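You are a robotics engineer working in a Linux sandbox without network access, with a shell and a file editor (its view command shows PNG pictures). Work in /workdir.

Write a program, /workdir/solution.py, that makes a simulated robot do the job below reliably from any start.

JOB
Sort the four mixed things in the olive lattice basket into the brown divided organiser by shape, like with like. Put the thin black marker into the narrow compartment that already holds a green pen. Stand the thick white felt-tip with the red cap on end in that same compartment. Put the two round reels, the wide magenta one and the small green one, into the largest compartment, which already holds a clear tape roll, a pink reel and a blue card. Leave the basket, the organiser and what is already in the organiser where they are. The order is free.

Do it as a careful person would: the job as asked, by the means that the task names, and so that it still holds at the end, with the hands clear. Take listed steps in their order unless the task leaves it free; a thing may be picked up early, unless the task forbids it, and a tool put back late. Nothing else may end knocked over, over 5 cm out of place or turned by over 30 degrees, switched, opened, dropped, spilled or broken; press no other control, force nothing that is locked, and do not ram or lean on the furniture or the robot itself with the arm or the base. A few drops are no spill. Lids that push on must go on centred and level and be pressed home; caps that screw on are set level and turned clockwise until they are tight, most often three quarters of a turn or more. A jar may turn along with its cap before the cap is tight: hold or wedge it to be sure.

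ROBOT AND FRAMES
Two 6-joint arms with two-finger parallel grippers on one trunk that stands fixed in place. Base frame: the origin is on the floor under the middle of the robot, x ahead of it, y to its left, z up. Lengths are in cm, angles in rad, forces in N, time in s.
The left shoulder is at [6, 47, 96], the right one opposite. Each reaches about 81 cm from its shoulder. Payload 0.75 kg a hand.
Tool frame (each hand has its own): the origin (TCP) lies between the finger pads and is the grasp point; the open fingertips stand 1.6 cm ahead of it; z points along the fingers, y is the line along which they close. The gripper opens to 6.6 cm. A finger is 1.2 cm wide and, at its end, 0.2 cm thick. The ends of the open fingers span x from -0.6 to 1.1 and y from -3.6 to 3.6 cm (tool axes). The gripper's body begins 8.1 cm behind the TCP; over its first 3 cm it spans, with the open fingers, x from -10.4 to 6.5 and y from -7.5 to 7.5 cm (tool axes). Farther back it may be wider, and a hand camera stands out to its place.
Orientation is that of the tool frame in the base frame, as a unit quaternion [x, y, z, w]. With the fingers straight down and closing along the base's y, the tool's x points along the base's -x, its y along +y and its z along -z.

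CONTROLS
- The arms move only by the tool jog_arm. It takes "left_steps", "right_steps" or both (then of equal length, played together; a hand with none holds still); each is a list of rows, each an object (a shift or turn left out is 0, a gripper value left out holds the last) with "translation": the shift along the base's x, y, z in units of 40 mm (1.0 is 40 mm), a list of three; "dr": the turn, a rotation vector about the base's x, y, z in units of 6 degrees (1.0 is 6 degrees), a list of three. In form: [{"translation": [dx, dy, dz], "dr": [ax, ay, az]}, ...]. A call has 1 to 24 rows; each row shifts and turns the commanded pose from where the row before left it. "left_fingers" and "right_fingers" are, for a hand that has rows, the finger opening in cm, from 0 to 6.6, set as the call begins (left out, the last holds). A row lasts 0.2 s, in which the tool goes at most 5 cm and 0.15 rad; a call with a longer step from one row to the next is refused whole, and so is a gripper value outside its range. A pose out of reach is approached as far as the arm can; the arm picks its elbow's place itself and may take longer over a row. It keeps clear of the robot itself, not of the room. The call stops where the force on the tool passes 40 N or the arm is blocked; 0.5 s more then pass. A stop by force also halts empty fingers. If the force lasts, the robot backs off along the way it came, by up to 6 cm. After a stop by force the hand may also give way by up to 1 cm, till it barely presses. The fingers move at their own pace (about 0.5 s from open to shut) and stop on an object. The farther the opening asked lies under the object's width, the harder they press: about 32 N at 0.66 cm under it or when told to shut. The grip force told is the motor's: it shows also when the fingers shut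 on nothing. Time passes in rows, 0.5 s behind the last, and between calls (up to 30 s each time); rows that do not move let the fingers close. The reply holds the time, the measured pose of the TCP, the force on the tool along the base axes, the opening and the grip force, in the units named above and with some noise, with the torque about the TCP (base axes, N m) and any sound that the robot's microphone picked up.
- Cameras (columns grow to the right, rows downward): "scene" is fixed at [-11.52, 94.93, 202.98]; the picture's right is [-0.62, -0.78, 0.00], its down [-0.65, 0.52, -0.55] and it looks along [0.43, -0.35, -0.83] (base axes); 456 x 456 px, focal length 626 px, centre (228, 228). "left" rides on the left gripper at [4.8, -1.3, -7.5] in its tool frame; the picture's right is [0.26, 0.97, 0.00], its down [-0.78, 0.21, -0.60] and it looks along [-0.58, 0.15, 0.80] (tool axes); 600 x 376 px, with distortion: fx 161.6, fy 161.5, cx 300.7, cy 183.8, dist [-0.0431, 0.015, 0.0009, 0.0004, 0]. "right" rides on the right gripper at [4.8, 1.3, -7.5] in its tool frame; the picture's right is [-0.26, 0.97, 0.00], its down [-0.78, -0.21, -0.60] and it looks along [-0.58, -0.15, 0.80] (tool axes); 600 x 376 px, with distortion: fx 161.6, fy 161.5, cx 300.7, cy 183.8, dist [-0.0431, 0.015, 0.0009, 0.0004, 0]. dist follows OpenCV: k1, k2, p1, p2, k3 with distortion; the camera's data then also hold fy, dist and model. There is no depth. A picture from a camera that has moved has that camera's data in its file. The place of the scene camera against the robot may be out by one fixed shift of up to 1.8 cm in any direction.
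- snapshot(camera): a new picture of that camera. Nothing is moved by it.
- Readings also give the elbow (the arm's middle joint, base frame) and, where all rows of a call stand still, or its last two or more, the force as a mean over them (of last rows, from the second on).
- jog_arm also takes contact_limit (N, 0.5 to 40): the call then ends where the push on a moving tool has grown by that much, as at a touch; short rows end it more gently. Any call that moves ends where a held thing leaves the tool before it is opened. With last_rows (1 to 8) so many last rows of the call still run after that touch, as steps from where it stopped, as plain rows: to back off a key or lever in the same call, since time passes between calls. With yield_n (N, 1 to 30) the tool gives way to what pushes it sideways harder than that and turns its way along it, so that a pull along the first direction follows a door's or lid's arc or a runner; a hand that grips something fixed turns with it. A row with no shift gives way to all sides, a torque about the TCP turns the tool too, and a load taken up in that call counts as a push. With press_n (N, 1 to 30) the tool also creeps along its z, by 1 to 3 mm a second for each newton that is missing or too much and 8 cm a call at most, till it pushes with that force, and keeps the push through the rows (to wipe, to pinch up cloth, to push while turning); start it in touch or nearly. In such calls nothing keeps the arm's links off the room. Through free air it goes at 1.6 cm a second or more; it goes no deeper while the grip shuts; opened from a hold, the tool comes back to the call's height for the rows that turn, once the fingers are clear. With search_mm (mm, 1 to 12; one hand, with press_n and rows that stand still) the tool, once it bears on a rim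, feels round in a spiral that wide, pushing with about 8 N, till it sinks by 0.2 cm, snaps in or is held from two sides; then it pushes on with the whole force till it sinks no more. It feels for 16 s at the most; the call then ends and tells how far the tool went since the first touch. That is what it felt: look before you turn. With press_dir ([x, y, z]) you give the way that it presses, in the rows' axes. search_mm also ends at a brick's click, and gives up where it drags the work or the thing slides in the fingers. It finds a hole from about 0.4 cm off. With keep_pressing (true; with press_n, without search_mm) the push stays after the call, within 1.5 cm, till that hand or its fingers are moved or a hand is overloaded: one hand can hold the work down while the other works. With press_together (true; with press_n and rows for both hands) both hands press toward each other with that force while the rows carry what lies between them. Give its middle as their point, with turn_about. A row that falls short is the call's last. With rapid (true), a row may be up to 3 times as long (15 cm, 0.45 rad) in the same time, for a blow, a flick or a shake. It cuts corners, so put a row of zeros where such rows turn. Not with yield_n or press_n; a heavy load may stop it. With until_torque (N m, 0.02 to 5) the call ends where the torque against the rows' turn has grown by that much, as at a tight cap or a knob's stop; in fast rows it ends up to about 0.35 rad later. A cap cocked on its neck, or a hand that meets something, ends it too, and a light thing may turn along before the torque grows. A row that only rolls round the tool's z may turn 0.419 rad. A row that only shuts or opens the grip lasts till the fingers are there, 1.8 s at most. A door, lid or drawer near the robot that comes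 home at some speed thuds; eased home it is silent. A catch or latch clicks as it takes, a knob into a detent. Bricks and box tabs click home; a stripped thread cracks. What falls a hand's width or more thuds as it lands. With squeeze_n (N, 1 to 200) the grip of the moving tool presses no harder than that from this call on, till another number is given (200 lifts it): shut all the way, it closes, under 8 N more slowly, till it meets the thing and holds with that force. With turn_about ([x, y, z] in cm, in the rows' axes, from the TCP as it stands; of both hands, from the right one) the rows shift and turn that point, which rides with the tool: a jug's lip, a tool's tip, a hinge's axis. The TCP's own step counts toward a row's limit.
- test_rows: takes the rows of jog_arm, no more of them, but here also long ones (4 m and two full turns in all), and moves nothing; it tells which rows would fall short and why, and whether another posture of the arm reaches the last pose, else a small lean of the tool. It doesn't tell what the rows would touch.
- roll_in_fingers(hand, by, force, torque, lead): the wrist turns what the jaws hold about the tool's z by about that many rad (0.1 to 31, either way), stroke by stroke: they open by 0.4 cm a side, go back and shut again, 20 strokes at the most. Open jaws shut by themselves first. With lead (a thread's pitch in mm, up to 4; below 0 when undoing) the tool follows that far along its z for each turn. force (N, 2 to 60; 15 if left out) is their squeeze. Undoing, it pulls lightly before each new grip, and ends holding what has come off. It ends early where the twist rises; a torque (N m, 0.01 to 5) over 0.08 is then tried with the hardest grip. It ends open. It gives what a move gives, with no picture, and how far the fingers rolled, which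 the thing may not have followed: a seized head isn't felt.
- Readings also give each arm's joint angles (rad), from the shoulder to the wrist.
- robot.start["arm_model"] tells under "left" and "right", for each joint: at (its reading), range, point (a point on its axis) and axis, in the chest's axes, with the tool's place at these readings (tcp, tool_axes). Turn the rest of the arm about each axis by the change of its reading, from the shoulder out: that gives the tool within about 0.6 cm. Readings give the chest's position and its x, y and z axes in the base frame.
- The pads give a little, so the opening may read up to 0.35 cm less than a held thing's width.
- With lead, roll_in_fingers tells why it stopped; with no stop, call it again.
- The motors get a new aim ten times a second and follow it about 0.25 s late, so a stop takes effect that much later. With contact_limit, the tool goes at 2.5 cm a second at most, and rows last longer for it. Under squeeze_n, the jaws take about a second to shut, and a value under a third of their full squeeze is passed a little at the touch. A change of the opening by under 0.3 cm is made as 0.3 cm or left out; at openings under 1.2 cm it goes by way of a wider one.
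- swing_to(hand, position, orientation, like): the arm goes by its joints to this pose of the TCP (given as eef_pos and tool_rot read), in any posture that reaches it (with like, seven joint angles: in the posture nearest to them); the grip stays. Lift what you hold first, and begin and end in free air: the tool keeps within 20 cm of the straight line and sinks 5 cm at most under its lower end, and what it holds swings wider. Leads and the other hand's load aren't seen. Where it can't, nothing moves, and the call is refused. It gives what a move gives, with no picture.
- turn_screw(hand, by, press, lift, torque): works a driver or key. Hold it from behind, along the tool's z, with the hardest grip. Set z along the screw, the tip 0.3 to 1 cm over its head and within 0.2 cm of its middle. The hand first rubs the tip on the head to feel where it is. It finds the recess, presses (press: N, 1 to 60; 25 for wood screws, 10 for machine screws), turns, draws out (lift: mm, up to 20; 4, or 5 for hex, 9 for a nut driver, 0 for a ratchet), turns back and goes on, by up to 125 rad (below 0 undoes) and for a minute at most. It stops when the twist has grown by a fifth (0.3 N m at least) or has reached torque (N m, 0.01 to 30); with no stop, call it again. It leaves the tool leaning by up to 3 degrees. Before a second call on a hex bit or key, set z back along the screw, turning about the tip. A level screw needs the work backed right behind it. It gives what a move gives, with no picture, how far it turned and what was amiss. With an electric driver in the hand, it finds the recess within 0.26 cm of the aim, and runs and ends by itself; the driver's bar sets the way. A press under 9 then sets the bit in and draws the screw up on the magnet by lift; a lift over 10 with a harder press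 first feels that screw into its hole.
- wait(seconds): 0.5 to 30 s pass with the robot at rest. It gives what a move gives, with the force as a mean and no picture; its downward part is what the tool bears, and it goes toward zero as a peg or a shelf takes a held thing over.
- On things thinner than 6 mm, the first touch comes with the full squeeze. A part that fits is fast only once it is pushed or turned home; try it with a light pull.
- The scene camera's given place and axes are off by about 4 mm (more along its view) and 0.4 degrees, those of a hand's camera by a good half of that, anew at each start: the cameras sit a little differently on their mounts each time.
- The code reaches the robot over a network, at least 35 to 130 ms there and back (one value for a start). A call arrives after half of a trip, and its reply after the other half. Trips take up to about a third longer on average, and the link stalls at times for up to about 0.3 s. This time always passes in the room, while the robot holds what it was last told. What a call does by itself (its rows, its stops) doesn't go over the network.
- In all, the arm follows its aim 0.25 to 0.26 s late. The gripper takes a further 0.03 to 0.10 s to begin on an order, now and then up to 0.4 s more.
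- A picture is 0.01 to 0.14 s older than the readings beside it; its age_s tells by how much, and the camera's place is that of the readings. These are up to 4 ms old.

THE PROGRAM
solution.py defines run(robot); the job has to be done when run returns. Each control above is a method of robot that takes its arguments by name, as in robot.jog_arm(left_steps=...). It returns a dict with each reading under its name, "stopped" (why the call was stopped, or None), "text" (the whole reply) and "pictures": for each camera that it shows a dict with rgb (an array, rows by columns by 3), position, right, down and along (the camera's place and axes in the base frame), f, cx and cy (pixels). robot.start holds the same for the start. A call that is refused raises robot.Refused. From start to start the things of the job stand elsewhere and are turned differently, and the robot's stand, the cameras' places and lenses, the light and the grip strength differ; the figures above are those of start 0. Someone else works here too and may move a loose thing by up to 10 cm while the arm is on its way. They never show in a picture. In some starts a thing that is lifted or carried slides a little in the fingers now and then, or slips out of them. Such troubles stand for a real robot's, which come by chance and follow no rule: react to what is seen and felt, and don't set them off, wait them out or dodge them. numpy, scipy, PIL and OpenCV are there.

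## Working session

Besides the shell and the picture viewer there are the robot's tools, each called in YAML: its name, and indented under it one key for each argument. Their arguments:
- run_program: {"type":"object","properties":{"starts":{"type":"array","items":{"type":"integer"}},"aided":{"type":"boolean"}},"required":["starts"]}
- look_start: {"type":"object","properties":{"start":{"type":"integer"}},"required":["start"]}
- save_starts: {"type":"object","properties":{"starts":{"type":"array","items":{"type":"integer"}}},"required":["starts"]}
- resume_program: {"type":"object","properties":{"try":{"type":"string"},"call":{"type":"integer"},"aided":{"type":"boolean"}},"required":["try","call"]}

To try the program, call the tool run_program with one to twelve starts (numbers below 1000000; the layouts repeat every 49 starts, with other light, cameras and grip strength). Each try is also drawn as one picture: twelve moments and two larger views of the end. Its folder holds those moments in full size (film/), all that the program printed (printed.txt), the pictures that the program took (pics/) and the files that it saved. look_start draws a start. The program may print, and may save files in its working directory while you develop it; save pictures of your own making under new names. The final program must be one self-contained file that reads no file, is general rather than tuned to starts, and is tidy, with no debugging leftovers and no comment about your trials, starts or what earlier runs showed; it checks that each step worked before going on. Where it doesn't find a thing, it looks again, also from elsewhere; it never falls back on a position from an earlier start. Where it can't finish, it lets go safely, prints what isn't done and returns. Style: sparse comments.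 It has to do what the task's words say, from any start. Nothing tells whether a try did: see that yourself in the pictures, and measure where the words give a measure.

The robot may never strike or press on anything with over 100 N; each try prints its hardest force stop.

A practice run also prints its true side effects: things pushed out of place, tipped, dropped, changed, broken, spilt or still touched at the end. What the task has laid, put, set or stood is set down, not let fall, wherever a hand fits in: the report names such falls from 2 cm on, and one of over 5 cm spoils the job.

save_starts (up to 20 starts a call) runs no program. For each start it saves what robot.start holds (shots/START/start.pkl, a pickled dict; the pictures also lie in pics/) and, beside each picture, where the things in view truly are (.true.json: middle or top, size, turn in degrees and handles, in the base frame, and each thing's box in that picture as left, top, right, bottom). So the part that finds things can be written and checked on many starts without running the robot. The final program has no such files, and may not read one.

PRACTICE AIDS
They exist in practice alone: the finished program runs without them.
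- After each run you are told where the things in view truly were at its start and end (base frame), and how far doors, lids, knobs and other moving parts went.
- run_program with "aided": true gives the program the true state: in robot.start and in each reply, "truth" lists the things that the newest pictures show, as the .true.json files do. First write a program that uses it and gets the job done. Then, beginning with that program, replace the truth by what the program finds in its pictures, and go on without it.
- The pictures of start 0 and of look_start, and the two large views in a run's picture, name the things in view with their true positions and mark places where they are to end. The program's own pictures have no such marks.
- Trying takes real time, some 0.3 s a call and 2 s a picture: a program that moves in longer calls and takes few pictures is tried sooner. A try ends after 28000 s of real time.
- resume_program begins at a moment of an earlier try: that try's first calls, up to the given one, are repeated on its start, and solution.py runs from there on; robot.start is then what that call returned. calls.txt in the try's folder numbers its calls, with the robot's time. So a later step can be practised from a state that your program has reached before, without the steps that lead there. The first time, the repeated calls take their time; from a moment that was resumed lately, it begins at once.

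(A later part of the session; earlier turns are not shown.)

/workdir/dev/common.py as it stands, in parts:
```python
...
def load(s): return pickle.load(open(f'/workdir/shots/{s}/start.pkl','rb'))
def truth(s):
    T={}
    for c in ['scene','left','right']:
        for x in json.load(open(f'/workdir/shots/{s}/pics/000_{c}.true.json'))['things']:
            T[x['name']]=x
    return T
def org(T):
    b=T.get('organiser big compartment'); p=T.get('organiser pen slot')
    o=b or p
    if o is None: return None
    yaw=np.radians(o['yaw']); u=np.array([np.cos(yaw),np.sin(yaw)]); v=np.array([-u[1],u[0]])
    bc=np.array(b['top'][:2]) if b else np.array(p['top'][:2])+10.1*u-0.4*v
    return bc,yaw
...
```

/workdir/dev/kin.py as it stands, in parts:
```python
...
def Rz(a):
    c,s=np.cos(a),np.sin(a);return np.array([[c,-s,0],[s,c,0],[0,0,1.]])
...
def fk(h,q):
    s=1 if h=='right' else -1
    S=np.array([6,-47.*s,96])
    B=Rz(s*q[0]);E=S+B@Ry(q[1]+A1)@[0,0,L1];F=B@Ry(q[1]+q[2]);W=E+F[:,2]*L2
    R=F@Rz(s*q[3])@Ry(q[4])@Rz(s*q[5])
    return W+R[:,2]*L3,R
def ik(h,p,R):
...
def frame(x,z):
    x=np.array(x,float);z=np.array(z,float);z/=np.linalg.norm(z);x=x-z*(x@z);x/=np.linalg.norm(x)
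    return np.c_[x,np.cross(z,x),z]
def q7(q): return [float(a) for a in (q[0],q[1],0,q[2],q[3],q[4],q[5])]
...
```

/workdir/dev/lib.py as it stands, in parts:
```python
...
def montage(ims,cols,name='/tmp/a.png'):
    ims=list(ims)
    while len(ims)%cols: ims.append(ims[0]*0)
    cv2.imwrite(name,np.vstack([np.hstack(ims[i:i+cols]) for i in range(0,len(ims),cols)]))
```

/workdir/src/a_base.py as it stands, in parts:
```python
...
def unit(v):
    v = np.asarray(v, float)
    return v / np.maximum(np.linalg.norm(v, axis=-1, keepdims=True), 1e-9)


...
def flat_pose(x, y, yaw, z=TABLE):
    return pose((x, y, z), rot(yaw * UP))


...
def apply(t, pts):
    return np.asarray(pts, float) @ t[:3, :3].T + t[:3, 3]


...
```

```bash
cd /workdir && cat src/b_shapes.py src/c_view.py && cat dev/kin.py dev/lib.py dev/common.py && cat solution.py
```

```text
# ---------------------------------------------------------------- the gripper's shape (tool frame)

TIP = np.array([0.32, 0.0, 1.6])
# Sections of a finger: distance behind the tip, x from, x to, inner and outer y beyond half the opening.
FINGER = np.array([[0.0, -0.16, 0.80, 0.00, 0.22],
                   [2.5, -1.02, 1.32, 0.22, 1.27],
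                   [4.6, -1.74, 1.80, 0.41, 2.10],
                   [5.3, -1.98, 2.35, 0.48, 2.35],
                   [5.8, -2.15, 2.80, 0.52, 2.50],
                   [6.3, -2.35, 2.90, 0.56, 2.58],
                   [6.9, -2.45, 2.65, 0.62, 2.60],
                   [7.3, -2.00, 2.20, 0.65, 2.60],
                   [9.2, -2.00, 2.20, 0.70, 2.60]])
# Rail, motor, wrist, camera, camera stalk, bracket and the block on it.
BODY = [((-2.3, -7.6, -10.3), (2.3, 7.6, -7.5)), ((-3.4, -3.0, -14.0), (3.4, 3.0, -8.8)),
        ((-3.0, -3.8, -23.0), (3.0, 3.8, -14.0)), ((4.0, -2.5, -9.4), (6.5, 2.5, -7.1)),
        ((2.3, -1.8, -9.4), (4.0, 1.8, -8.2)), ((-6.0, -2.0, -13.6), (-3.4, 2.0, -11.2)),
        ((-10.5, -2.4, -14.2), (-6.0, 2.4, -10.0))]


def finger_sections(width, side):
    return np.array([[(x, side * (width / 2 + y), TIP[2] - d) for x, y in ((x0, y0), (x1, y0), (x1, y1), (x0, y1))]
                     for d, x0, x1, y0, y1 in FINGER])


def finger_points(width, step=0.45):
    pts = []
    for side in (1, -1):
        sections = finger_sections(width, side)
        for lo, hi in zip(sections, sections[1:]):
            coarse = step * (1 if lo[0, 2] > -3.5 else 2)
            for s in np.linspace(0, 1, int(np.ceil((lo[0, 2] - hi[0, 2]) / coarse)), endpoint=False):
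                loop = lo + s * (hi - lo)
                pts += [loop] + [line(a, b, 2 * coarse) for a, b in sides(loop) if np.linalg.norm(b - a) > 1]
    return np.concatenate(pts)


def body_points(step=1.6):
    pts = []
    for lo, hi in BODY:
        p = np.array(list(itertools.product(*[np.linspace(a, b, 1 + int(np.ceil((b - a) / step)))
                                              for a, b in zip(lo, hi)])))
        pts.append(p[box_gap(p, lo, hi) > -1e-6])
    return np.concatenate(pts)


BODY_POINTS = body_points()


def fingertip_edges(width):
    edges = Edges()
    for side in (1, -1):
        tip, back = finger_sections(width, side)[:2]
        for a, b in ((tip[0], tip[1]), (back[0], tip[0]), (tip[2], back[2])):
            a, b = (b, a) if side > 0 else (a, b)
            edges.add_line(a + 0.08 * (b - a), b + 0.08 * (a - b), DARK, 0.14)
    return edges


def blot(view, points, margin=3):
    """Takes the outline of a convex set of points (camera frame) out of the picture's free part."""
    points = points[points[:, 2] > 0.2]
    if len(points) > 2:
        hull = cv2.convexHull(np.int32(np.round(view.pixels(points))))
        cv2.fillConvexPoly(view.free, hull, 0)
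        cv2.polylines(view.free, [hull], True, 0, 2 * margin)


def blot_fingers(view, width, mount):
    for side in (1, -1):
        sections = finger_sections(width, side)
        for lo, hi in zip(sections, sections[1:]):
            outline = np.concatenate([line(a, b, 0.2) for loop in (lo, hi) for a, b in sides(loop)] + [lo, hi])
            blot(view, apply(inv(mount), outline))
    view.free[-36:] = 0


# ---------------------------------------------------------------- the organiser
# Its frame lies on the table under the middle of the largest compartment, x away from the pen slot.

RIM, FLOOR = 6.6, 0.6
OUTER = np.array([(-13.2, -5.1), (9.0, -5.9), (9.0, 11.3), (-12.0, 12.9)])
SLOT = np.array([(-12.1, -3.85), (-8.4, -4.0), (-7.95, 4.55), (-11.6, 4.7)])
LARGE = np.array([(-7.25, -4.05), (6.95, -4.55), (7.05, 3.7), (-6.9, 4.5)])
STICK_BINS = (np.array([(-10.3, 7.05), (-0.1, 6.5), (0.1, 10.6), (-9.95, 11.2)]),
              np.array([(0.5, 6.45), (7.9, 6.0), (7.9, 10.1), (0.7, 10.55)]))
RIBBON = np.array([(-10.4, 3.7), (-2.35, -4.85), (-1.9, -4.45), (-9.95, 4.15)])
CARD = np.array([(-7.0, 2.6, 0.6), (-2.0, 2.3, 0.6), (-1.7, 5.0, 9.2), (-6.7, 5.1, 9.3)])
GREEN_PEN = ((-9.12, 1.95, 1.15), (-9.48, -4.3, 7.4), 0.4)
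TAPE = (np.array([3.1, -0.15, 4.6]), unit([1, 0, 0]), 4.05, 2.2)
STICKS = (((5.5, 6.2, 5.5), (9.2, 10.2, 8.7)), ((-3.2, 6.6, 5.5), (1.2, 10.6, 7.9)),
          ((-10.4, 7.0, 5.5), (-8.8, 10.4, 7.2)), ((-7.8, 10.4, 5.5), (-4.6, 11.9, 8.3)))


def walls_gap(p):
    hollow = np.min([polygon_gap(p, c) for c in (SLOT, LARGE) + STICK_BINS], axis=0)
    walls = both(np.maximum(polygon_gap(p, OUTER), -hollow), p[..., 2] - RIM)
    return np.minimum(walls, both(polygon_gap(p, OUTER), p[..., 2] - FLOOR))


def ribbon_gap(p):
    return both(polygon_gap(p, RIBBON), np.abs(p[..., 2] - RIM) - 0.05)


def contents_gap(p):
    frame = pose(CARD.mean(axis=0), axes(CARD[1] - CARD[0], np.cross(CARD[1] - CARD[0], CARD[3] - CARD[0])))
    card = box_gap(apply(inv(frame), p), (-2.55, -4.55, -0.1), (2.55, 4.55, 0.1))
    return np.min([card, drum_gap(p, *TAPE), rod_gap(p, *GREEN_PEN)] + [box_gap(p, *b) for b in STICKS], axis=0)


def organiser_gap(p):
    return np.min([walls_gap(p), ribbon_gap(p), contents_gap(p)], axis=0)


def add_prism_outline(edges, poly, low, high, eye, colour):
    faces = [np.cross(np.r_[b - a, 0], UP) @ (eye - np.r_[a, 0]) > 0 for a, b in sides(poly)]
    for i, (a, b) in enumerate(sides(poly)):
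        z = low if faces[i] else high
        a, b = a + 0.8 * unit(b - a), b + 0.8 * unit(a - b)
        edges.add_line(np.r_[a, z], np.r_[b, z], colour, 0.5)


def organiser_edges(eye):
    edges = Edges()
    for hollow in (SLOT, LARGE) + STICK_BINS:
        edges.add_loop(at_height(hollow, RIM)[::-1], BRIGHT)
    edges.keep(ribbon_gap(edges.p) > 0.25)
    edges.add_loop(at_height(RIBBON, RIM + 0.03), PINK, 0.3)
    add_prism_outline(edges, OUTER, 0.2, RIM - 0.2, eye, BROWN)
    return edges.keep(unhidden(edges.p, eye, lambda p: contents_gap(p) - 0.2, start=0.0))


# ---------------------------------------------------------------- pictures and edge fitting

# Colour directions (RGB) in which a surface stands out from what lies beside it.
BRIGHT = np.array([0.33, 0.33, 0.33])
DARK = -BRIGHT
BROWN = np.array([1.0, 0.0, -1.0])
OLIVE = np.array([0.1, 0.2, -0.9])
PINK = np.array([0.7, -1.0, 0.7])
MAGENTA = np.array([0.5, -0.6, 0.6])
GREEN = np.array([-0.7, 1.0, 0.0])
RED = np.array([0.9, -0.9, 0.0])
WHITE = np.array([0.0, 0.1, 0.7])


def sample(img, uv, border=0):
    flat = np.asarray(uv, np.float32).reshape(-1, 2)
    padded = np.pad(flat, ((0, -len(flat) % 256), (0, 0))).reshape(-1, 256, 2)
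    out = cv2.remap(img, padded, None, cv2.INTER_LINEAR, borderValue=[border] * 4)
    return out.reshape((-1,) + img.shape[2:])[:len(flat)].reshape(uv.shape[:-1] + img.shape[2:])


class View:
    """A picture with its lens, its place and its colour slopes."""

    def __init__(self, pic):
        self.rgb = np.asarray(pic["rgb"], np.float32)
        self.f = np.array([pic["f"], pic.get("fy", pic["f"])])
        self.centre = np.array([pic["cx"], pic["cy"]])
        self.dist = np.array(pic.get("dist", np.zeros(5)), float)
        self.place = pose(pic["position"], axes(np.array(pic["right"]), pic["along"]))
        self.free = np.ones(self.rgb.shape[:2], np.float32)
        soft = cv2.GaussianBlur(self.rgb, (0, 0), 0.7)
        level = cv2.GaussianBlur(self.rgb, (0, 0), 4) + 25
        self.slope = [cv2.Sobel(soft, cv2.CV_32F, dx, 1 - dx) / (8 * level) for dx in (1, 0)]

    def pixels(self, p):
        """Pixels of points given in the camera's own frame; far outside for those out of sight."""
        z = np.maximum(p[..., 2], 1e-3)
        x, y = p[..., 0] / z, p[..., 1] / z
        k1, k2, p1, p2, k3 = self.dist
        r = np.minimum(x * x + y * y, 7)
        g = 1 + r * (k1 + r * (k2 + r * k3))
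        xy = np.stack([x * g + 2 * p1 * x * y + p2 * (r + 2 * x * x),
                       y * g + 2 * p2 * x * y + p1 * (r + 2 * y * y)], -1)
        return np.clip(self.centre + self.f * xy, -5000, 5000)

    def project(self, p):
        return self.pixels(apply(inv(self.place), p))

    def on_level(self, uv, z):
        """Where the rays through these pixels meet the level z."""
        k = np.array([[self.f[0], 0, self.centre[0]], [0, self.f[1], self.centre[1]], [0, 0, 1]])
        xy = cv2.undistortPoints(np.asarray(uv, float).reshape(-1, 1, 2), k, self.dist)[:, 0]
        rays = np.c_[xy, np.ones(len(xy))] @ self.place[:3, :3].T
        return self.place[:3, 3] + rays * (z - self.place[2, 3]) / np.minimum(rays[:, 2:], -1e-3)

    def sees(self, p):
        return sample(self.free, self.project(p)) > 0.99


class Edges:
    """Points on a model's edges. Seen from the camera, the coloured side lies left of the tangent."""

    def __init__(self):
        self.p, self.t, self.colour = np.zeros((3, 0, 3))

    def add(self, p, t, colour):
        self.p = np.r_[self.p, p]
        self.t = np.r_[self.t, np.broadcast_to(unit(t), p.shape)]
        self.colour = np.r_[self.colour, np.broadcast_to(colour, p.shape)]

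    def add_line(self, a, b, colour, step=0.4):
        self.add(line(a, b, step), np.subtract(b, a), colour)

    def add_loop(self, poly, colour, step=0.4):
        for a, b in sides(poly):
            self.add_line(a, b, colour, step)

    def keep(self, mask):
        self.p, self.t, self.colour = self.p[mask], self.t[mask], self.colour[mask]
        return self


def unhidden(p, eye, gap_of, reach=12.0, start=0.6, depth=0.08):
    """Which points have a line of sight to the eye past the solid with signed distance gap_of."""
    way = eye - p
    s = np.minimum(np.arange(start, reach, 0.3)[None], np.linalg.norm(way, axis=1)[:, None])
    return gap_of(p[:, None] + s[..., None] * unit(way)[:, None]).min(axis=1, initial=9) > -depth


def edge_profiles(view, edges, to_camera, offsets):
    uv = view.pixels(apply(to_camera, edges.p))
    t = unit(view.pixels(apply(to_camera, edges.p + 0.05 * edges.t)) - uv)
    normal = np.c_[t[:, 1], -t[:, 0]]
    spots = uv[:, None] + offsets[None, :, None] * normal[:, None]
    slope = sum(sample(g, spots) * normal[:, None, i:i + 1] for i, g in enumerate(view.slope))
    strength = np.einsum("nkc,nc->nk", slope, edges.colour) * (sample(view.free, spots) > 0.5)
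    return uv, normal, strength


def settle(view, edges, placing, sigma, d, reaches):
    """Draws the model's edges onto the picture's; placing(d) takes the model to the camera's frame."""
    info = np.diag(sigma ** -2.0)
    rows = np.arange(len(edges.p))
    for reach in reaches:
        step = max(0.5, reach / 8)
        offsets = np.arange(-2 * reach - step, 2 * reach + step + 1e-6, step)
        uv, normal, s = edge_profiles(view, edges, placing(d), offsets)
        mid = s[:, 1:-1]
        worth = np.where((mid >= s[:, :-2]) & (mid > s[:, 2:]), np.minimum(mid, 0.1 + 0.3 * mid), 0)
        k = np.argmax(worth * np.exp(-0.5 * (offsets[1:-1] / reach) ** 2), axis=1) + 1
        a, b, c = s[rows, k - 1], s[rows, k], s[rows, k + 1]
        miss = offsets[k] + step * np.clip(0.5 * (a - c) / np.minimum(a - 2 * b + c, -1e-6), -1, 1)
        trust = np.clip((worth[rows, k - 1] - 0.015) / 0.06, 0, 1)
        jac = np.stack([np.sum((view.pixels(apply(placing(d + 1e-3 * e), edges.p)) - uv) * normal, 1) / 1e-3
                        for e in np.eye(len(d))], 1)
        scale = max(0.6, 0.4 * reach)
        move = np.zeros(len(d))
        for width in (2.5 * scale, 1.5 * scale, scale):
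            w = trust / (1 + ((miss - jac @ move) / width) ** 2) ** 2 / (2 * scale) ** 2
            info = jac.T @ (jac * w[:, None]) + np.diag(sigma ** -2.0)
            move = np.linalg.solve(info, jac.T @ (w * miss) - d / sigma ** 2)
        d = d + move
    return d, np.linalg.inv(info)


def edge_match(view, edges, to_camera):
    """The share of the model's edges that the picture bears out."""
    s = edge_profiles(view, edges, to_camera, np.array([-0.7, 0, 0.7]))[2].max(axis=1)
    return float(np.mean(np.clip(s / 0.08, 0, 1)))


def fit(view, edges_from, placing, sigma, tries=1, reach=4.0):
    """Best placing(d) within the spread sigma. Returns d, the match (0 to 1) and d's covariance."""
    sigma = np.asarray(sigma, float)

    def visible(d):
        edges = edges_from(inv(placing(d))[:3, 3])
        if len(edges.p):
            edges.keep(sample(view.free, view.pixels(apply(placing(d), edges.p))) > 0.99)
        return edges

    def merit(edges, d):
        return edge_match(view, edges, placing(d)) - 0.004 * np.sum((d / sigma) ** 2)

    zero = np.zeros(len(sigma))
    edges = visible(zero)
    if len(edges.p) < 8:
        return zero, 0.0, np.diag(sigma ** 2)
    starts = [zero] + list(np.random.default_rng(0).normal(size=(tries - 1, len(sigma))) * sigma * 0.8)
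    found = [settle(view, edges, placing, sigma, d, reach * np.array([1.5, 1, 0.7, 0.5, 0.4]))[0] for d in starts]
    results = []
    for d in sorted(found, key=lambda d: -merit(edges, d))[:3]:
        edges = visible(d)
        if len(edges.p) >= 8:
            d, cov = settle(view, edges, placing, sigma, d, (3, 2, 1.5, 1.5, 1, 1))
            results.append((merit(edges, d), d, edge_match(view, edges, placing(d)), cov))
    return max(results, key=lambda r: r[0])[1:] if results else (zero, 0.0, np.diag(sigma ** 2))


import numpy as np
from scipy.spatial.transform import Rotation as Rot
LIM=np.array([[-3.05,3.05],[-1.81,1.22],[0.035,3.1],[-3.05,3.05],[-1.83,2.19],[-3.05,3.05]])
L1=np.hypot(6,30);A1=np.arctan2(6,30);L2=30.;L3=20.
def Rz(a):
    c,s=np.cos(a),np.sin(a);return np.array([[c,-s,0],[s,c,0],[0,0,1.]])
def Ry(a):
    c,s=np.cos(a),np.sin(a);return np.array([[c,0,s],[0,1.,0],[-s,0,c]])
def fk(h,q):
    s=1 if h=='right' else -1
    S=np.array([6,-47.*s,96])
    B=Rz(s*q[0]);E=S+B@Ry(q[1]+A1)@[0,0,L1];F=B@Ry(q[1]+q[2]);W=E+F[:,2]*L2
    R=F@Rz(s*q[3])@Ry(q[4])@Rz(s*q[5])
    return W+R[:,2]*L3,R
def ik(h,p,R):
    s=1 if h=='right' else -1
    W=p-R[:,2]*L3-[6,-47.*s,96]
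    d=np.linalg.norm(W)
    if d>L1+L2-0.05 or d<15: return []
    a=np.arctan2(W[1],W[0]);t=np.arctan2(np.hypot(W[0],W[1]),W[2])
    u=t-np.arccos((L1*L1+d*d-L2*L2)/(2*L1*d));f=t+np.arccos((L2*L2+d*d-L1*L1)/(2*L2*d))
    M=(Rz(a)@Ry(f)).T@R
    out=[]
    for g in (1,-1):
        b=g*np.arccos(np.clip(M[2,2],-1,1))
        q=np.array([s*a,u-A1,f-u+A1,s*np.arctan2(g*M[1,2],g*M[0,2]),b,s*np.arctan2(g*M[2,1],-g*M[2,0])])
        if np.all(q>=LIM[:,0]) and np.all(q<=LIM[:,1]): out.append(q)
    return out
def frame(x,z):
    x=np.array(x,float);z=np.array(z,float);z/=np.linalg.norm(z);x=x-z*(x@z);x/=np.linalg.norm(x)
    return np.c_[x,np.cross(z,x),z]
def q7(q): return [float(a) for a in (q[0],q[1],0,q[2],q[3],q[4],q[5])]
def q6(q): return np.array([q[0],q[1],q[3],q[4],q[5],q[6]])
import sys,os; sys.path.insert(0,'/workdir/dev')
from common import *
import glob as _g
for _f in sorted(_g.glob('/workdir/src/*.py')): exec(compile(open(_f).read(),_f,'exec'))
def tool(r,h): return pose(r[h+'_eef_pos'],Rotation.from_quat(r[h+'_tool_rot']).as_matrix())
def draw(v,E,T,S=2,im=None,col=(0,255,0)):
    if im is None: im=cv2.resize(v.rgb[:,:,::-1].astype(np.uint8),None,fx=S,fy=S,interpolation=cv2.INTER_CUBIC)
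    if len(E.p)==0: return im
    uv,n,s=edge_profiles(v,E,T,np.array([-.7,0,.7]))
    for q,k in zip(uv,s.max(1)):
        if sample(v.free,q[None])[0]>.9: cv2.circle(im,tuple(np.int32(((q+.5)*S-.5)*8)),6,col if k>.04 else (0,0,255),-1,shift=3)
    return im
def montage(ims,cols,name='/tmp/a.png'):
    ims=list(ims)
    while len(ims)%cols: ims.append(ims[0]*0)
    cv2.imwrite(name,np.vstack([np.hstack(ims[i:i+cols]) for i in range(0,len(ims),cols)]))
import pickle, json, numpy as np, cv2,sys,glob
def load(s): return pickle.load(open(f'/workdir/shots/{s}/start.pkl','rb'))
def truth(s):
    T={}
    for c in ['scene','left','right']:
        for x in json.load(open(f'/workdir/shots/{s}/pics/000_{c}.true.json'))['things']:
            T[x['name']]=x
    return T
def org(T):
    b=T.get('organiser big compartment'); p=T.get('organiser pen slot')
    o=b or p
    if o is None: return None
    yaw=np.radians(o['yaw']); u=np.array([np.cos(yaw),np.sin(yaw)]); v=np.array([-u[1],u[0]])
    bc=np.array(b['top'][:2]) if b else np.array(p['top'][:2])+10.1*u-0.4*v
    return bc,yaw
def proj(p,X):
    X=np.atleast_2d(np.array(X,float))-p['position']
    x=X@p['right'];y=X@p['down'];z=X@p['along']
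    x=x/z;y=y/z
    if 'dist' in p:
        k1,k2,p1,p2,k3=p['dist'];r=x*x+y*y;g=1+k1*r+k2*r*r+k3*r**3
        x,y=x*g+2*p1*x*y+p2*(r+2*x*x),y*g+p1*(r+2*y*y)+2*p2*x*y
    return np.c_[p['cx']+p['f']*x,p['cy']+p.get('fy',p['f'])*y]
import numpy as np
from scipy.spatial.transform import Rotation as Rot
LIM=np.array([[-3.05,3.05],[-1.81,1.22],[0.035,3.1],[-3.05,3.05],[-1.83,2.19],[-3.05,3.05]])
L1=np.hypot(6,30);A1=np.arctan2(6,30);L2=30.;L3=20.
def Rz(a):
    c,s=np.cos(a),np.sin(a);return np.array([[c,-s,0],[s,c,0],[0,0,1.]])
def Ry(a):
    c,s=np.cos(a),np.sin(a);return np.array([[c,0,s],[0,1.,0],[-s,0,c]])
def fk(h,q):
    s=1 if h=='right' else -1
    S=np.array([6,-47.*s,96])
    B=Rz(s*q[0]);E=S+B@Ry(q[1]+A1)@[0,0,L1];F=B@Ry(q[1]+q[2]);W=E+F[:,2]*L2
    R=F@Rz(s*q[3])@Ry(q[4])@Rz(s*q[5])
    return W+R[:,2]*L3,R
def ik(h,p,R):
    s=1 if h=='right' else -1
    W=p-R[:,2]*L3-[6,-47.*s,96]
    d=np.linalg.norm(W)
    if d>L1+L2-0.05 or d<15: return []
    a=np.arctan2(W[1],W[0]);t=np.arctan2(np.hypot(W[0],W[1]),W[2])
    u=t-np.arccos((L1*L1+d*d-L2*L2)/(2*L1*d));f=t+np.arccos((L2*L2+d*d-L1*L1)/(2*L2*d))
    M=(Rz(a)@Ry(f)).T@R
    out=[]
    for g in (1,-1):
        b=g*np.arccos(np.clip(M[2,2],-1,1))
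        q=np.array([s*a,u-A1,f-u+A1,s*np.arctan2(g*M[1,2],g*M[0,2]),b,s*np.arctan2(g*M[2,1],-g*M[2,0])])
        if np.all(q>=LIM[:,0]) and np.all(q<=LIM[:,1]): out.append(q)
    return out
def frame(x,z):
    x=np.array(x,float);z=np.array(z,float);z/=np.linalg.norm(z);x=x-z*(x@z);x/=np.linalg.norm(x)
    return np.c_[x,np.cross(z,x),z]
def q7(q): return [float(a) for a in (q[0],q[1],0,q[2],q[3],q[4],q[5])]
def q6(q): return np.array([q[0],q[1],q[3],q[4],q[5],q[6]])
import pickle
LOG=[]
def swing(robot,h,p,R,q=None):
    kw={} if q is None else {'like':q7(q)}
    return robot.swing_to(hand=h,position=[float(a) for a in p],orientation=[float(a) for a in Rot.from_matrix(R).as_quat()],**kw)
def lean(az,t,cam_up):
    d=np.array([np.cos(az),np.sin(az),0]);z=d*np.sin(t)+[0,0,-np.cos(t)]
    return frame(d if cam_up else -d,z)
def run(robot):
    zr={'translation':[0,0,0]}
    T={x['name']:x for x in robot.start['truth']}
    st=[robot.start]
    def go(tag,h,p,R,w):
        qs=[q for q in ik(h,p,R) if np.all(q>LIM[:,0]+.1) and np.all(q<LIM[:,1]-.1)]
        if not qs: return False
        q0=q6(st[0][h+'_joint angles']);q=min(qs,key=lambda q:np.abs(q-q0).sum())
        try: r=swing(robot,h,p,R,q)
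        except robot.Refused as e:
            print(tag,'refused',e,q0,q.round(2));return False
        r=robot.jog_arm(**{h+'_steps':[zr]*2,h+'_fingers':w})
        s=robot.snapshot(camera=h);st[0]=r
        LOG.append((tag,h,{k:v for k,v in r.items() if k not in('pictures','truth')},s['pictures'][h]))
        return True
    pen=np.array(T['marker pen']['centre']);yaw=np.radians(T['marker pen']['yaw'])
    b=T.get('organiser big compartment');p=T.get('organiser pen slot');o=b or p
    oy=np.radians(o['yaw']);u=np.array([np.cos(oy),np.sin(oy),0]);v=np.array([-u[1],u[0],0])
    bc=np.array(b['top']) if b else np.array(p['top'])+10.1*u-0.4*v
    h='left' if pen[1]>0 else 'right'; sg=1 if h=='left' else -1
    ho=h
    if abs(pen[1])<25:
        ho='right';swing(robot,'right',[35,-47,105],lean(0,0,False))
    az=np.arctan2(pen[1]-47*sg,pen[0]-6);rad=np.array([np.cos(az),np.sin(az),0])
    go('basket',h,np.r_[pen[:2],94]-4*rad,lean(az,0.1,False),6.6)
    for n in ('magenta ribbon reel','green thread reel'):
        c=np.array(T[n]['centre'])
        go(n,h,c+[0,0,8],lean(az+0.7,0.0,False),4.5)
    for n,off in (('marker pen',2.5),('black marker',2.8)):
        c=np.array(T[n]['centre'])
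        for a in (yaw,yaw+np.pi):
            d=np.array([np.cos(a),np.sin(a),0])
            go('up',h,np.r_[pen[:2],92]-4*rad,lean(az,0.1,False),3.5)
            go(n,h,c-d*off+[0,0,8],lean(a,0.45,False),3.5)
    go('basket',h,np.r_[pen[:2],98]-8*rad,lean(az,0.3,False),6.6)
    if ho!=h: swing(robot,'left',[35,47,105],lean(0,0,False))
    h=ho;sg=1 if h=='left' else -1
    az=np.arctan2(bc[1]-47*sg,bc[0]-6);rad=np.array([np.cos(az),np.sin(az),0])
    go('org',h,np.r_[bc[:2],98]-8*rad,lean(az,0.3,False),6.6)
    for da in (0,1.5,-1.5):
        go('reel',h,np.r_[bc[:2],89]-1.5*u,lean(az+da,0.25 if da==0 else 0,False),2.2)
    go('org',h,np.r_[bc[:2],100]-8*rad,lean(az,0.3,False),1.9)
    sl=bc-10.5*u+v;n=0
    for da in (0.6,1.3,-0.6,-1.3):
        if go('pen',h,np.r_[sl[:2],96],lean(az+da,1.1,True),1.9):
            go('pen',h,np.r_[sl[:2],93],lean(az+da,1.1,True),1.9)
            go('up',h,np.r_[sl[:2],100],lean(az+da,1.1,True),1.9)
    pickle.dump(LOG,open('log.pkl','wb'))
```

View /workdir/start0/pics/000_scene.png

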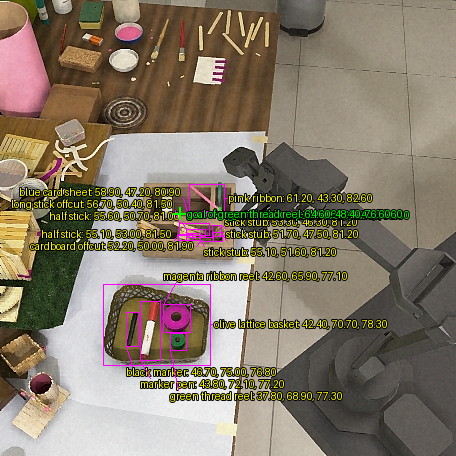

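```bash
cd /workdir && ls runs/006_start0 runs/006_start0/pics runs/006_start0/film && cat shots/0/pics/000_scene.true.json | head -c 3500; cat runs/006_start0/calls.txt | head -20
```

```text
runs/006_start0:
calls.txt
film
film.png
log.pkl
pics
printed.txt
solution.py

runs/006_start0/film:
00_0s.png
01_6s.png
02_18s.png
03_25s.png
04_31s.png
05_37s.png
06_49s.png
07_54s.png
08_60s.png
09_67s.png
10_77s.png
11_78s.png

runs/006_start0/pics:
000_left.json
000_left.png
000_right.json
000_right.png
000_scene.json
000_scene.png
003_left.json
003_left.png
006_left.json
006_left.png
010_left.json
010_left.png
013_left.json
013_left.png
017_left.json
017_left.png
020_left.json
020_left.png
024_left.json
024_left.png
027_left.json
027_left.png
031_left.json
031_left.png
034_left.json
034_left.png
038_left.json
038_left.png
041_left.json
041_left.png
045_left.json
045_left.png
048_left.json
048_left.png
052_left.json
052_left.png
055_left.json
055_left.png
059_left.json
059_left.png
062_left.json
062_left.png
066_left.json
066_left.png
069_left.json
069_left.png
073_left.json
073_left.png
076_left.json
076_left.png
079_left.json
079_left.png
083_left.json
083_left.png
086_left.json
086_left.png
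090_left.json
090_left.png
093_left.json
093_left.png
096_left.json
096_left.png
100_left.json
100_left.png
{"time_s": 0.0, "things": [{"name": "black marker", "centre": [46.7, 75.0, 76.8], "size": [7.8, 1.1, 1.0], "yaw": -45.0, "tilt": 0, "foot_top_z": [76.3, 77.3], "box": [126, 312, 138, 346]}, {"name": "organiser pen slot", "top": [58.2, 40.6, 76.6], "size": [3.6, 8.4], "yaw": 53.0}, {"name": "marker pen", "centre": [43.8, 72.1, 77.2], "size": [13.5, 2.0, 1.8], "yaw": -45.0, "tilt": 0, "foot_top_z": [76.3, 78.1], "box": [140, 301, 160, 360]}, {"name": "magenta ribbon reel", "centre": [42.6, 65.9, 77.1], "size": [6.0, 6.0, 1.6], "yaw": -45.0, "tilt": 0, "foot_top_z": [76.3, 77.9], "box": [163, 304, 190, 332]}, {"name": "organiser big compartment", "top": [64.6, 48.4, 76.6], "size": [14.0, 8.4], "yaw": 53.0}, {"name": "green thread reel", "centre": [37.8, 68.9, 77.3], "size": [3.2, 3.2, 2.0], "yaw": -45.0, "tilt": 0, "foot_top_z": [76.3, 78.3], "box": [170, 333, 186, 350]}, {"name": "cardboard offcut", "centre": [52.2, 50.0, 81.9], "size": [4.8, 2.9, 0.2], "yaw": 139.0, "tilt": 72, "foot_top_z": [79.6, 84.2], "box": [200, 237, 213, 241]}, {"name": "stick stub", "centre": [51.7, 47.5, 81.2], "size": [3.8, 0.9, 0.2], "yaw": -131.0, "tilt": 57, "foot_top_z": [79.6, 82.9], "box": [213, 232, 222, 241]}, {"name": "stick stub", "centre": [53.3, 46.3, 81.2], "size": [3.7, 0.9, 0.2], "yaw": -127.0, "tilt": 57, "foot_top_z": [79.6, 82.8], "box": [212, 225, 221, 236]}, {"name": "half stick", "centre": [55.1, 53.0, 81.5], "size": [5.7, 0.9, 0.2], "yaw": 49.0, "tilt": 39, "foot_top_z": [79.6, 83.4], "box": [178, 234, 192, 240]}, {"name": "stick stub", "centre": [55.1, 51.6, 81.2], "size": [4.1, 0.9, 0.2], "yaw": 49.0, "tilt": 38, "foot_top_z": [79.9, 82.5], "box": [186, 233, 200, 240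]}, {"name": "half stick", "centre": [55.6, 50.7, 81.0], "size": [4.9, 0.9, 0.2], "yaw": 49.0, "tilt": 33, "foot_top_z": [79.6, 82.4], "box": [186, 229, 205, 237]}, {"name": "long stick offcut", "centre": [56.7, 50.4, 81.5], "size": [7.6, 0.9, 0.2], "yaw": 49.0, "tilt": 29, "foot_top_z": [79.6, 83.5], "box": [179, 223, 209, 235]}, {"name": "blue card sheet", "centre": [58.9, 47.2, 80.9], "corners": [[61.6, 48.2, 76.6], [59.6, 50.0, 85.2], [56.5, 46.1, 85.3], [58.3, 44.4, 76.6]], "top_z": 85.3, "own_corners": [[58.3, 44.4, 76.6], [61.6, 48.2, 76.6], [59.6, 50.0, 85.2], [56.5, 46.1, 85.3]], "lies_open": 0.43, "box": [187, 211, 209, 217]}, {"name": "pink ribbon", "centre": [61.2, 43.3, 82.6], "corners": [[67.0, 44.2, 82.6], [55.3, 43.0, 82.6], [55.4, 42.4, 82.6], [67.1, 43.6, 82.6]], "top_z": 82.6, "own_corners": [[55.3, 43.0, 82.6], [55.4, 42.4, 82.6], [67.1, 43.6, 82.6], [67.0, 44.2, 82.6]], "lies_open": 1.0, "box": [189, 184, 224, 214]}, {"name": "olive lattice basket", "centre": [42.4, 70.7, 78.3], "size": [18.1, 22.0, 4.6], "yaw": -45.0, "tilt": 0, "foot_top_z": [76.0, 80.6], "box": [103, 284, 210, 365]}]}1 1.4 s swing_to
2 2.4 s jog_arm
3 2.4 s snapshot
4 3.8 s swing_to
5 4.9 s jog_arm
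6 5.0 s snapshot
7 5.9 s swing_to
8 6.9 s jog_arm
9 6.9 s snapshot
10 8.2 s swing_to
11 9.3 s jog_arm
12 9.4 s snapshot
13 11.5 s swing_to
14 12.5 s jog_arm
15 12.6 s snapshot
16 14.7 s swing_to
17 15.7 s jog_arm
18 15.7 s snapshot
19 18.1 s swing_to
20 19.0 s jog_arm
```

```bash
cd /workdir && cat > /tmp/m.py <<'E'
exec(open('/workdir/dev/lib.py').read())
L=pickle.load(open('/workdir/runs/006_start0/log.pkl','rb'))
print([(i,l[0]) for i,l in enumerate(L)])
ims=[np.ascontiguousarray(L[i][3]['rgb'][:,:,::-1]) for i in (0,1,2,4,8,11)]
montage(ims,2)
E
python /tmp/m.py
```

```text
[(0, 'basket'), (1, 'magenta ribbon reel'), (2, 'green thread reel'), (3, 'up'), (4, 'marker pen'), (5, 'up'), (6, 'marker pen'), (7, 'up'), (8, 'black marker'), (9, 'up'), (10, 'black marker'), (11, 'basket'), (12, 'org'), (13, 'reel'), (14, 'reel'), (15, 'reel'), (16, 'org'), (17, 'pen'), (18, 'pen'), (19, 'up'), (20, 'pen'), (21, 'pen'), (22, 'up'), (23, 'pen'), (24, 'pen'), (25, 'up'), (26, 'pen'), (27, 'pen'), (28, 'up')]
```

View /tmp/a.png

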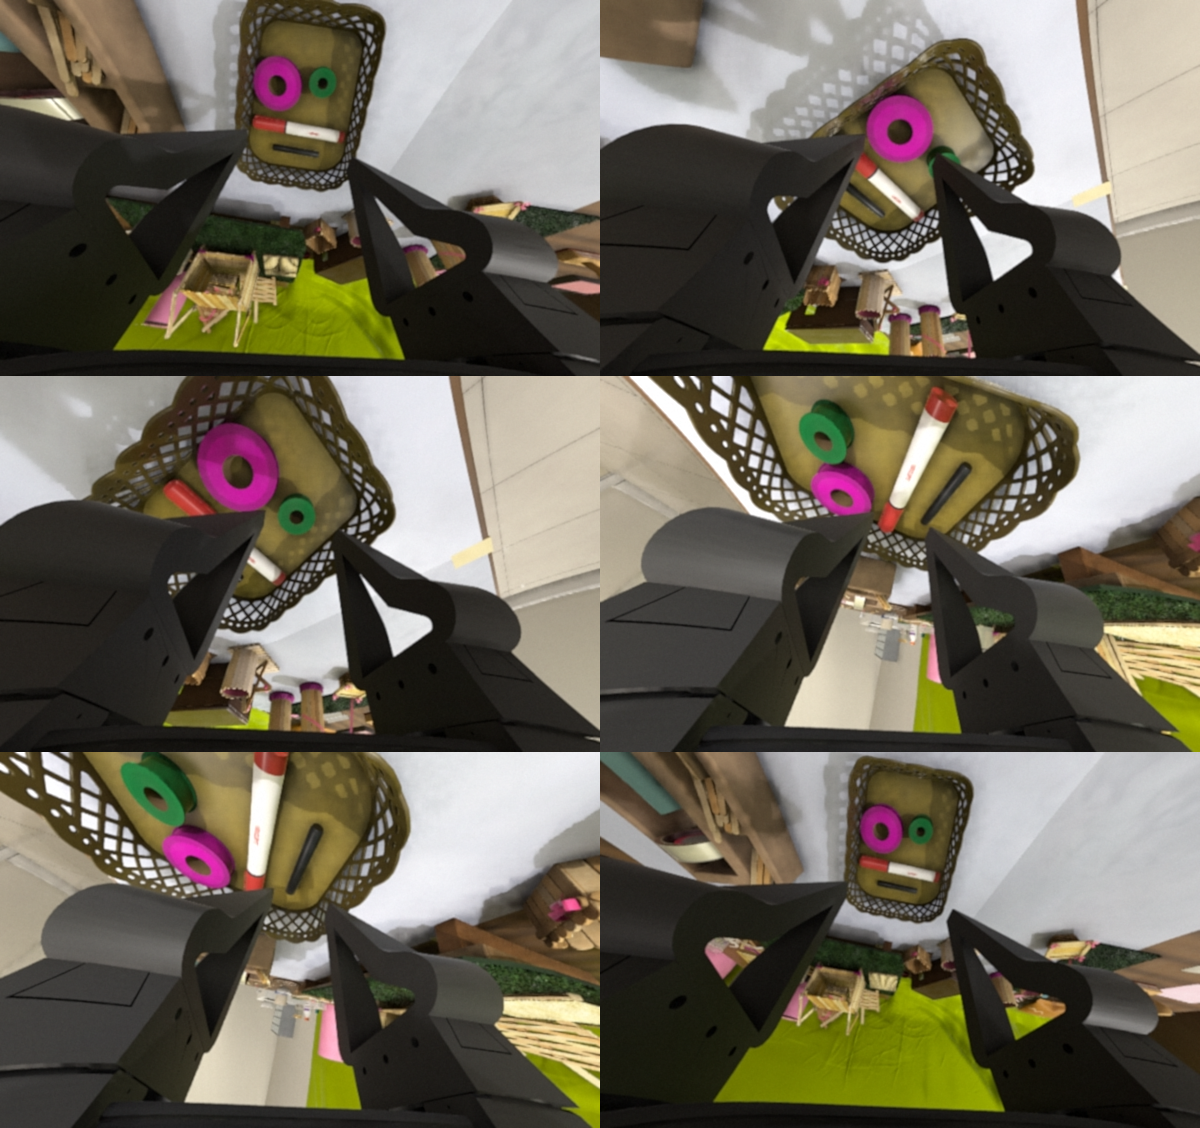

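```bash
cd /workdir && cat > /tmp/m.py <<'E'
exec(open('/workdir/dev/lib.py').read())
L=pickle.load(open('/workdir/runs/006_start0/log.pkl','rb'))
ims=[cv2.resize(np.ascontiguousarray(L[i][3]['rgb'][:260,100:500,::-1]),None,fx=1.6,fy=1.6,interpolation=cv2.INTER_CUBIC) for i in (12,13,14,15,17,21)]
montage(ims,2)
names=set()
for s in range(49):
    names|=set(truth(s))
print(names)
E
python /tmp/m.py
```

```text
{'blue card sheet', 'craft stick', 'pink-lined stick pot', 'purple tape piece', 'cardboard offcut', 'organiser big compartment', 'pink ribbon reel', 'green thread reel', 'stick stub', 'turf offcut', 'marker pen', 'green pen', 'half stick', 'pink ribbon', 'olive lattice basket', 'organiser pen slot', 'stick stand with bows', 'long stick offcut', 'narrow tape roll', 'magenta ribbon reel', 'black marker', 'brown desk organiser'}
```

View /tmp/a.png

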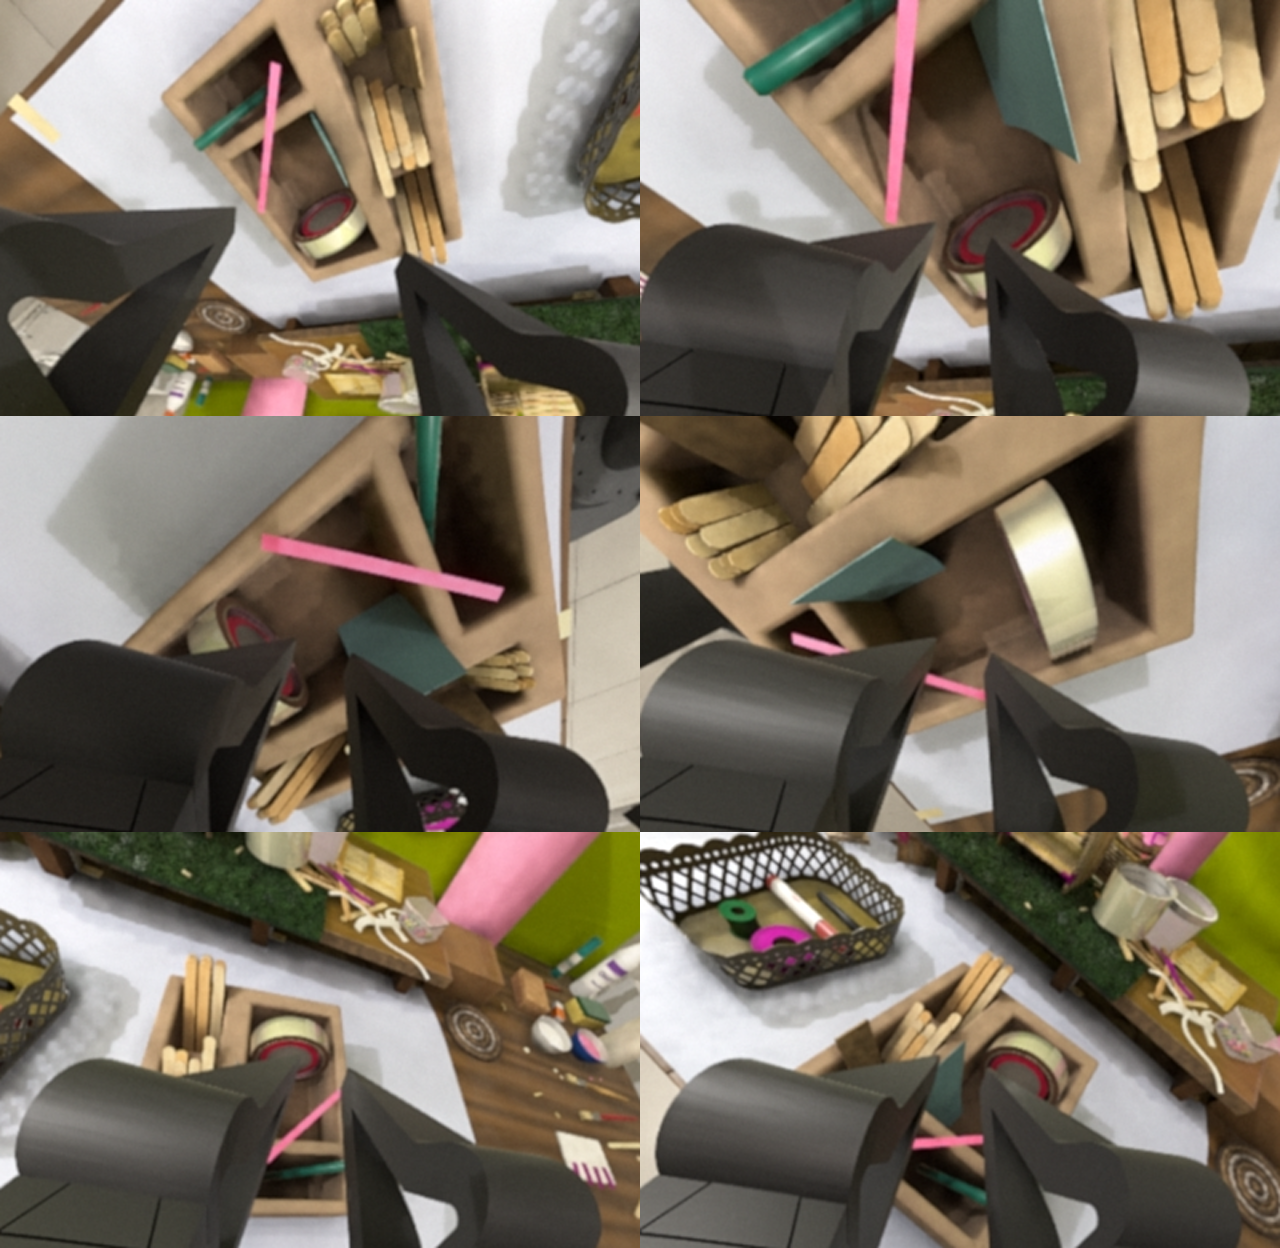

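```bash
cd /workdir && python - <<'E'
import re
s=open('src/b_shapes.py').read()
a=s.index('OUTER = '); b=s.index('STICKS = ')
s=s[:a]+'''OUTER = np.array([(-13.3, -5.1), (9.05, -5.82), (9.1, 11.52), (-12.16, 13.03)])
SLOT = np.array([(-12.16, -3.8), (-8.44, -3.99), (-8.0, 4.68), (-11.61, 4.84)])
LARGE = np.array([(-7.27, -4.01), (6.97, -4.5), (7.01, 3.87), (-6.88, 4.65)])
STICK_BINS = (np.array([(-10.45, 7.27), (-0.09, 6.71), (0.11, 10.8), (-9.8, 11.37)]),
              np.array([(0.51, 6.63), (7.91, 6.19), (7.91, 10.23), (0.71, 10.64)]))
RIBBON = np.array([(-10.43, 3.72), (-2.37, -4.86), (-1.83, -4.41), (-9.9, 4.22)])
CARD = np.array([(-6.99, 2.65, 0.6), (-1.99, 2.22, 0.6), (-1.72, 4.96, 9.18), (-6.71, 5.11, 9.28)])
GREEN_PEN = ((-9.17, 2.03, 1.15), (-9.5, -4.27, 7.45), 0.4)
TAPE = (np.array([3.03, -0.18, 4.6]), unit([1, 0, 0]), 4.05, 2.2)
'''+s[b:]
s=s.replace('[5.8, -2.15, 2.80,','[5.8, -2.15, 2.55,').replace('[6.3, -2.35, 2.90,','[6.3, -2.35, 2.60,').replace('[6.9, -2.45, 2.65,','[6.9, -2.45, 2.50,').replace('[5.3, -1.98, 2.35,','[5.3, -1.98, 2.25,')
open('src/b_shapes.py','w').write(s)
E
cat > /tmp/t.py <<'E'
exec(open('/workdir/dev/lib.py').read())
for s in range(49):
    T=truth(s);o=org(T)
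    if o is None: continue
    pen=np.array(T['marker pen']['centre']);h=1 if pen[1]>0 else -1
    if abs(pen[1])<25 and T['marker pen']['yaw']==-90: h=-1
    O=flat_pose(*o[0],o[1]);sl=apply(O,[-10.5,0,0]);d=sl[:2]-[6,47*h]
    az=np.degrees(np.arctan2(d[1],d[0])-o[1])
    print(s,h,'slotdist %.0f'%np.linalg.norm(d),'bigdist %.0f'%np.linalg.norm(apply(O,[-2,0,0])[:2]-[6,47*h]),'az_in_org %.0f'%((az+180)%360-180),end=' | ')
    if s%2: print()
    if 'pink ribbon reel' in T and s<8: print(apply(inv(O),T['pink ribbon reel']['centre']).round(1),T['pink ribbon reel'])
E
python /tmp/t.py; ls /tmp/orgfits.pkl
```

```text
0 1 slotdist 53 bigdist 57 az_in_org -61 | 1 -1 slotdist 46 bigdist 45 az_in_org -103 | 
2 -1 slotdist 54 bigdist 57 az_in_org -73 | 3 -1 slotdist 45 bigdist 40 az_in_org -132 | 
[ 3.1 -0.2  4.2] {'name': 'pink ribbon reel', 'centre': [26.7, -15.9, 80.2], 'size': [6.0, 5.9, 1.1], 'yaw': -97.0, 'tilt': 90, 'foot_top_z': [77.3, 83.2]}
4 1 slotdist 44 bigdist 52 az_in_org 22 | 5 1 slotdist 55 bigdist 48 az_in_org -144 | 
6 -1 slotdist 49 bigdist 45 az_in_org -125 | [ 3.  -0.1  4.2] {'name': 'pink ribbon reel', 'centre': [39.5, -73.8, 80.2], 'size': [6.0, 5.9, 1.1], 'yaw': 161.0, 'tilt': 90, 'foot_top_z': [77.3, 83.2], 'box': [205, 132, 214, 155]}
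7 -1 slotdist 46 bigdist 43 az_in_org -120 | 
[ 3.  -0.2  4.2] {'name': 'pink ribbon reel', 'centre': [40.4, -70.3, 80.2], 'size': [6.0, 5.9, 1.1], 'yaw': 159.0, 'tilt': 90, 'foot_top_z': [77.3, 83.2], 'box': [166, 134, 185, 162]}
8 -1 slotdist 54 bigdist 50 az_in_org 121 | 9 1 slotdist 48 bigdist 54 az_in_org 54 | 
10 1 slotdist 50 bigdist 58 az_in_org -25 | 11 -1 slotdist 30 bigdist 35 az_in_org 62 | 
12 -1 slotdist 42 bigdist 43 az_in_org -94 | 13 -1 slotdist 39 bigdist 47 az_in_org 5 | 
14 -1 slotdist 48 bigdist 40 az_in_org 172 | 15 -1 slotdist 54 bigdist 46 az_in_org -152 | 
16 -1 slotdist 52 bigdist 46 az_in_org -144 | 17 1 slotdist 55 bigdist 48 az_in_org -148 | 
18 -1 slotdist 42 bigdist 48 az_in_org -52 | 19 1 slotdist 46 bigdist 51 az_in_org 58 | 
20 -1 slotdist 56 bigdist 48 az_in_org 165 | 21 -1 slotdist 49 bigdist 42 az_in_org 144 | 
22 -1 slotdist 37 bigdist 44 az_in_org -42 | 23 1 slotdist 63 bigdist 70 az_in_org 33 | 
24 -1 slotdist 39 bigdist 44 az_in_org -61 | 25 -1 slotdist 54 bigdist 47 az_in_org -143 | 
26 1 slotdist 51 bigdist 59 az_in_org 16 | 28 -1 slotdist 55 bigdist 49 az_in_org 140 | 29 -1 slotdist 44 bigdist 43 az_in_org 105 | 
30 -1 slotdist 46 bigdist 38 az_in_org -178 | 31 -1 slotdist 43 bigdist 42 az_in_org 102 | 
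32 -1 slotdist 45 bigdist 37 az_in_org -153 | 33 -1 slotdist 57 bigdist 51 az_in_org -133 | 
34 -1 slotdist 52 bigdist 44 az_in_org -163 | 35 -1 slotdist 55 bigdist 54 az_in_org -102 | 
36 1 slotdist 61 bigdist 59 az_in_org -104 | 37 -1 slotdist 36 bigdist 42 az_in_org 53 | 
38 -1 slotdist 50 bigdist 44 az_in_org -140 | 39 1 slotdist 53 bigdist 61 az_in_org -1 | 
40 1 slotdist 58 bigdist 57 az_in_org -100 | 41 1 slotdist 51 bigdist 60 az_in_org -7 | 
42 -1 slotdist 52 bigdist 51 az_in_org -98 | 43 -1 slotdist 37 bigdist 45 az_in_org 27 | 
44 -1 slotdist 44 bigdist 52 az_in_org -20 | 45 1 slotdist 54 bigdist 54 az_in_org 97 | 
46 -1 slotdist 55 bigdist 47 az_in_org -166 | 47 1 slotdist 46 bigdist 51 az_in_org 55 | 
48 -1 slotdist 39 bigdist 41 az_in_org -80 | /tmp/orgfits.pkl
```

```bash
cd /workdir && cat dev/kin.py > solution.py && cat >> solution.py <<'E'
import pickle
def run(robot):
    LOG=[];rng=np.random.default_rng(1)
    zr={'translation':[0,0,0]}
    for h,p,R in (('left',[50,50,100],frame([-1,0,0],[0,0,-1])),('right',[50,-47,102],frame([0,1,0],[0.5,0.7,-0.5])@Rz(1.0))):
        q=[q for q in ik(h,np.array(p,float),R) if q[4]>0][0]
        r=robot.swing_to(hand=h,position=[float(a) for a in p],orientation=[float(a) for a in Rot.from_matrix(R).as_quat()],like=q7(q))
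        qc=q.copy();pc,Rc=fk(h,qc)
        LOG.append((h,qc.copy(),{k:v for k,v in r.items() if k not in('pictures','truth','text')},0))
        v=np.ones(6)
        for i in range(70):
            v=np.where(rng.random(6)<0.15,-v,v);v=np.where(np.abs(qc-q)>.05,-np.sign(qc-q),v)
            step=v*rng.choice([0.002,0.004,0.008],6)*[1,1,1,2,2,2]
            if i%10==9: step*=0
            qc=qc+step;p2,R2=fk(h,qc)
            row={'translation':list((p2-pc)/4),'dr':list(Rot.from_matrix(R2@Rc.T).as_rotvec()/np.radians(6))}
            pc,Rc=p2,R2
            r=robot.jog_arm(**{h+'_steps':[row]})
            LOG.append((h,qc.copy(),{k:v for k,v in r.items() if k not in('pictures','truth','text')},1))
    print(r['text'])
    pickle.dump(LOG,open('log.pkl','wb'))
E
```

```text
(no output)
```

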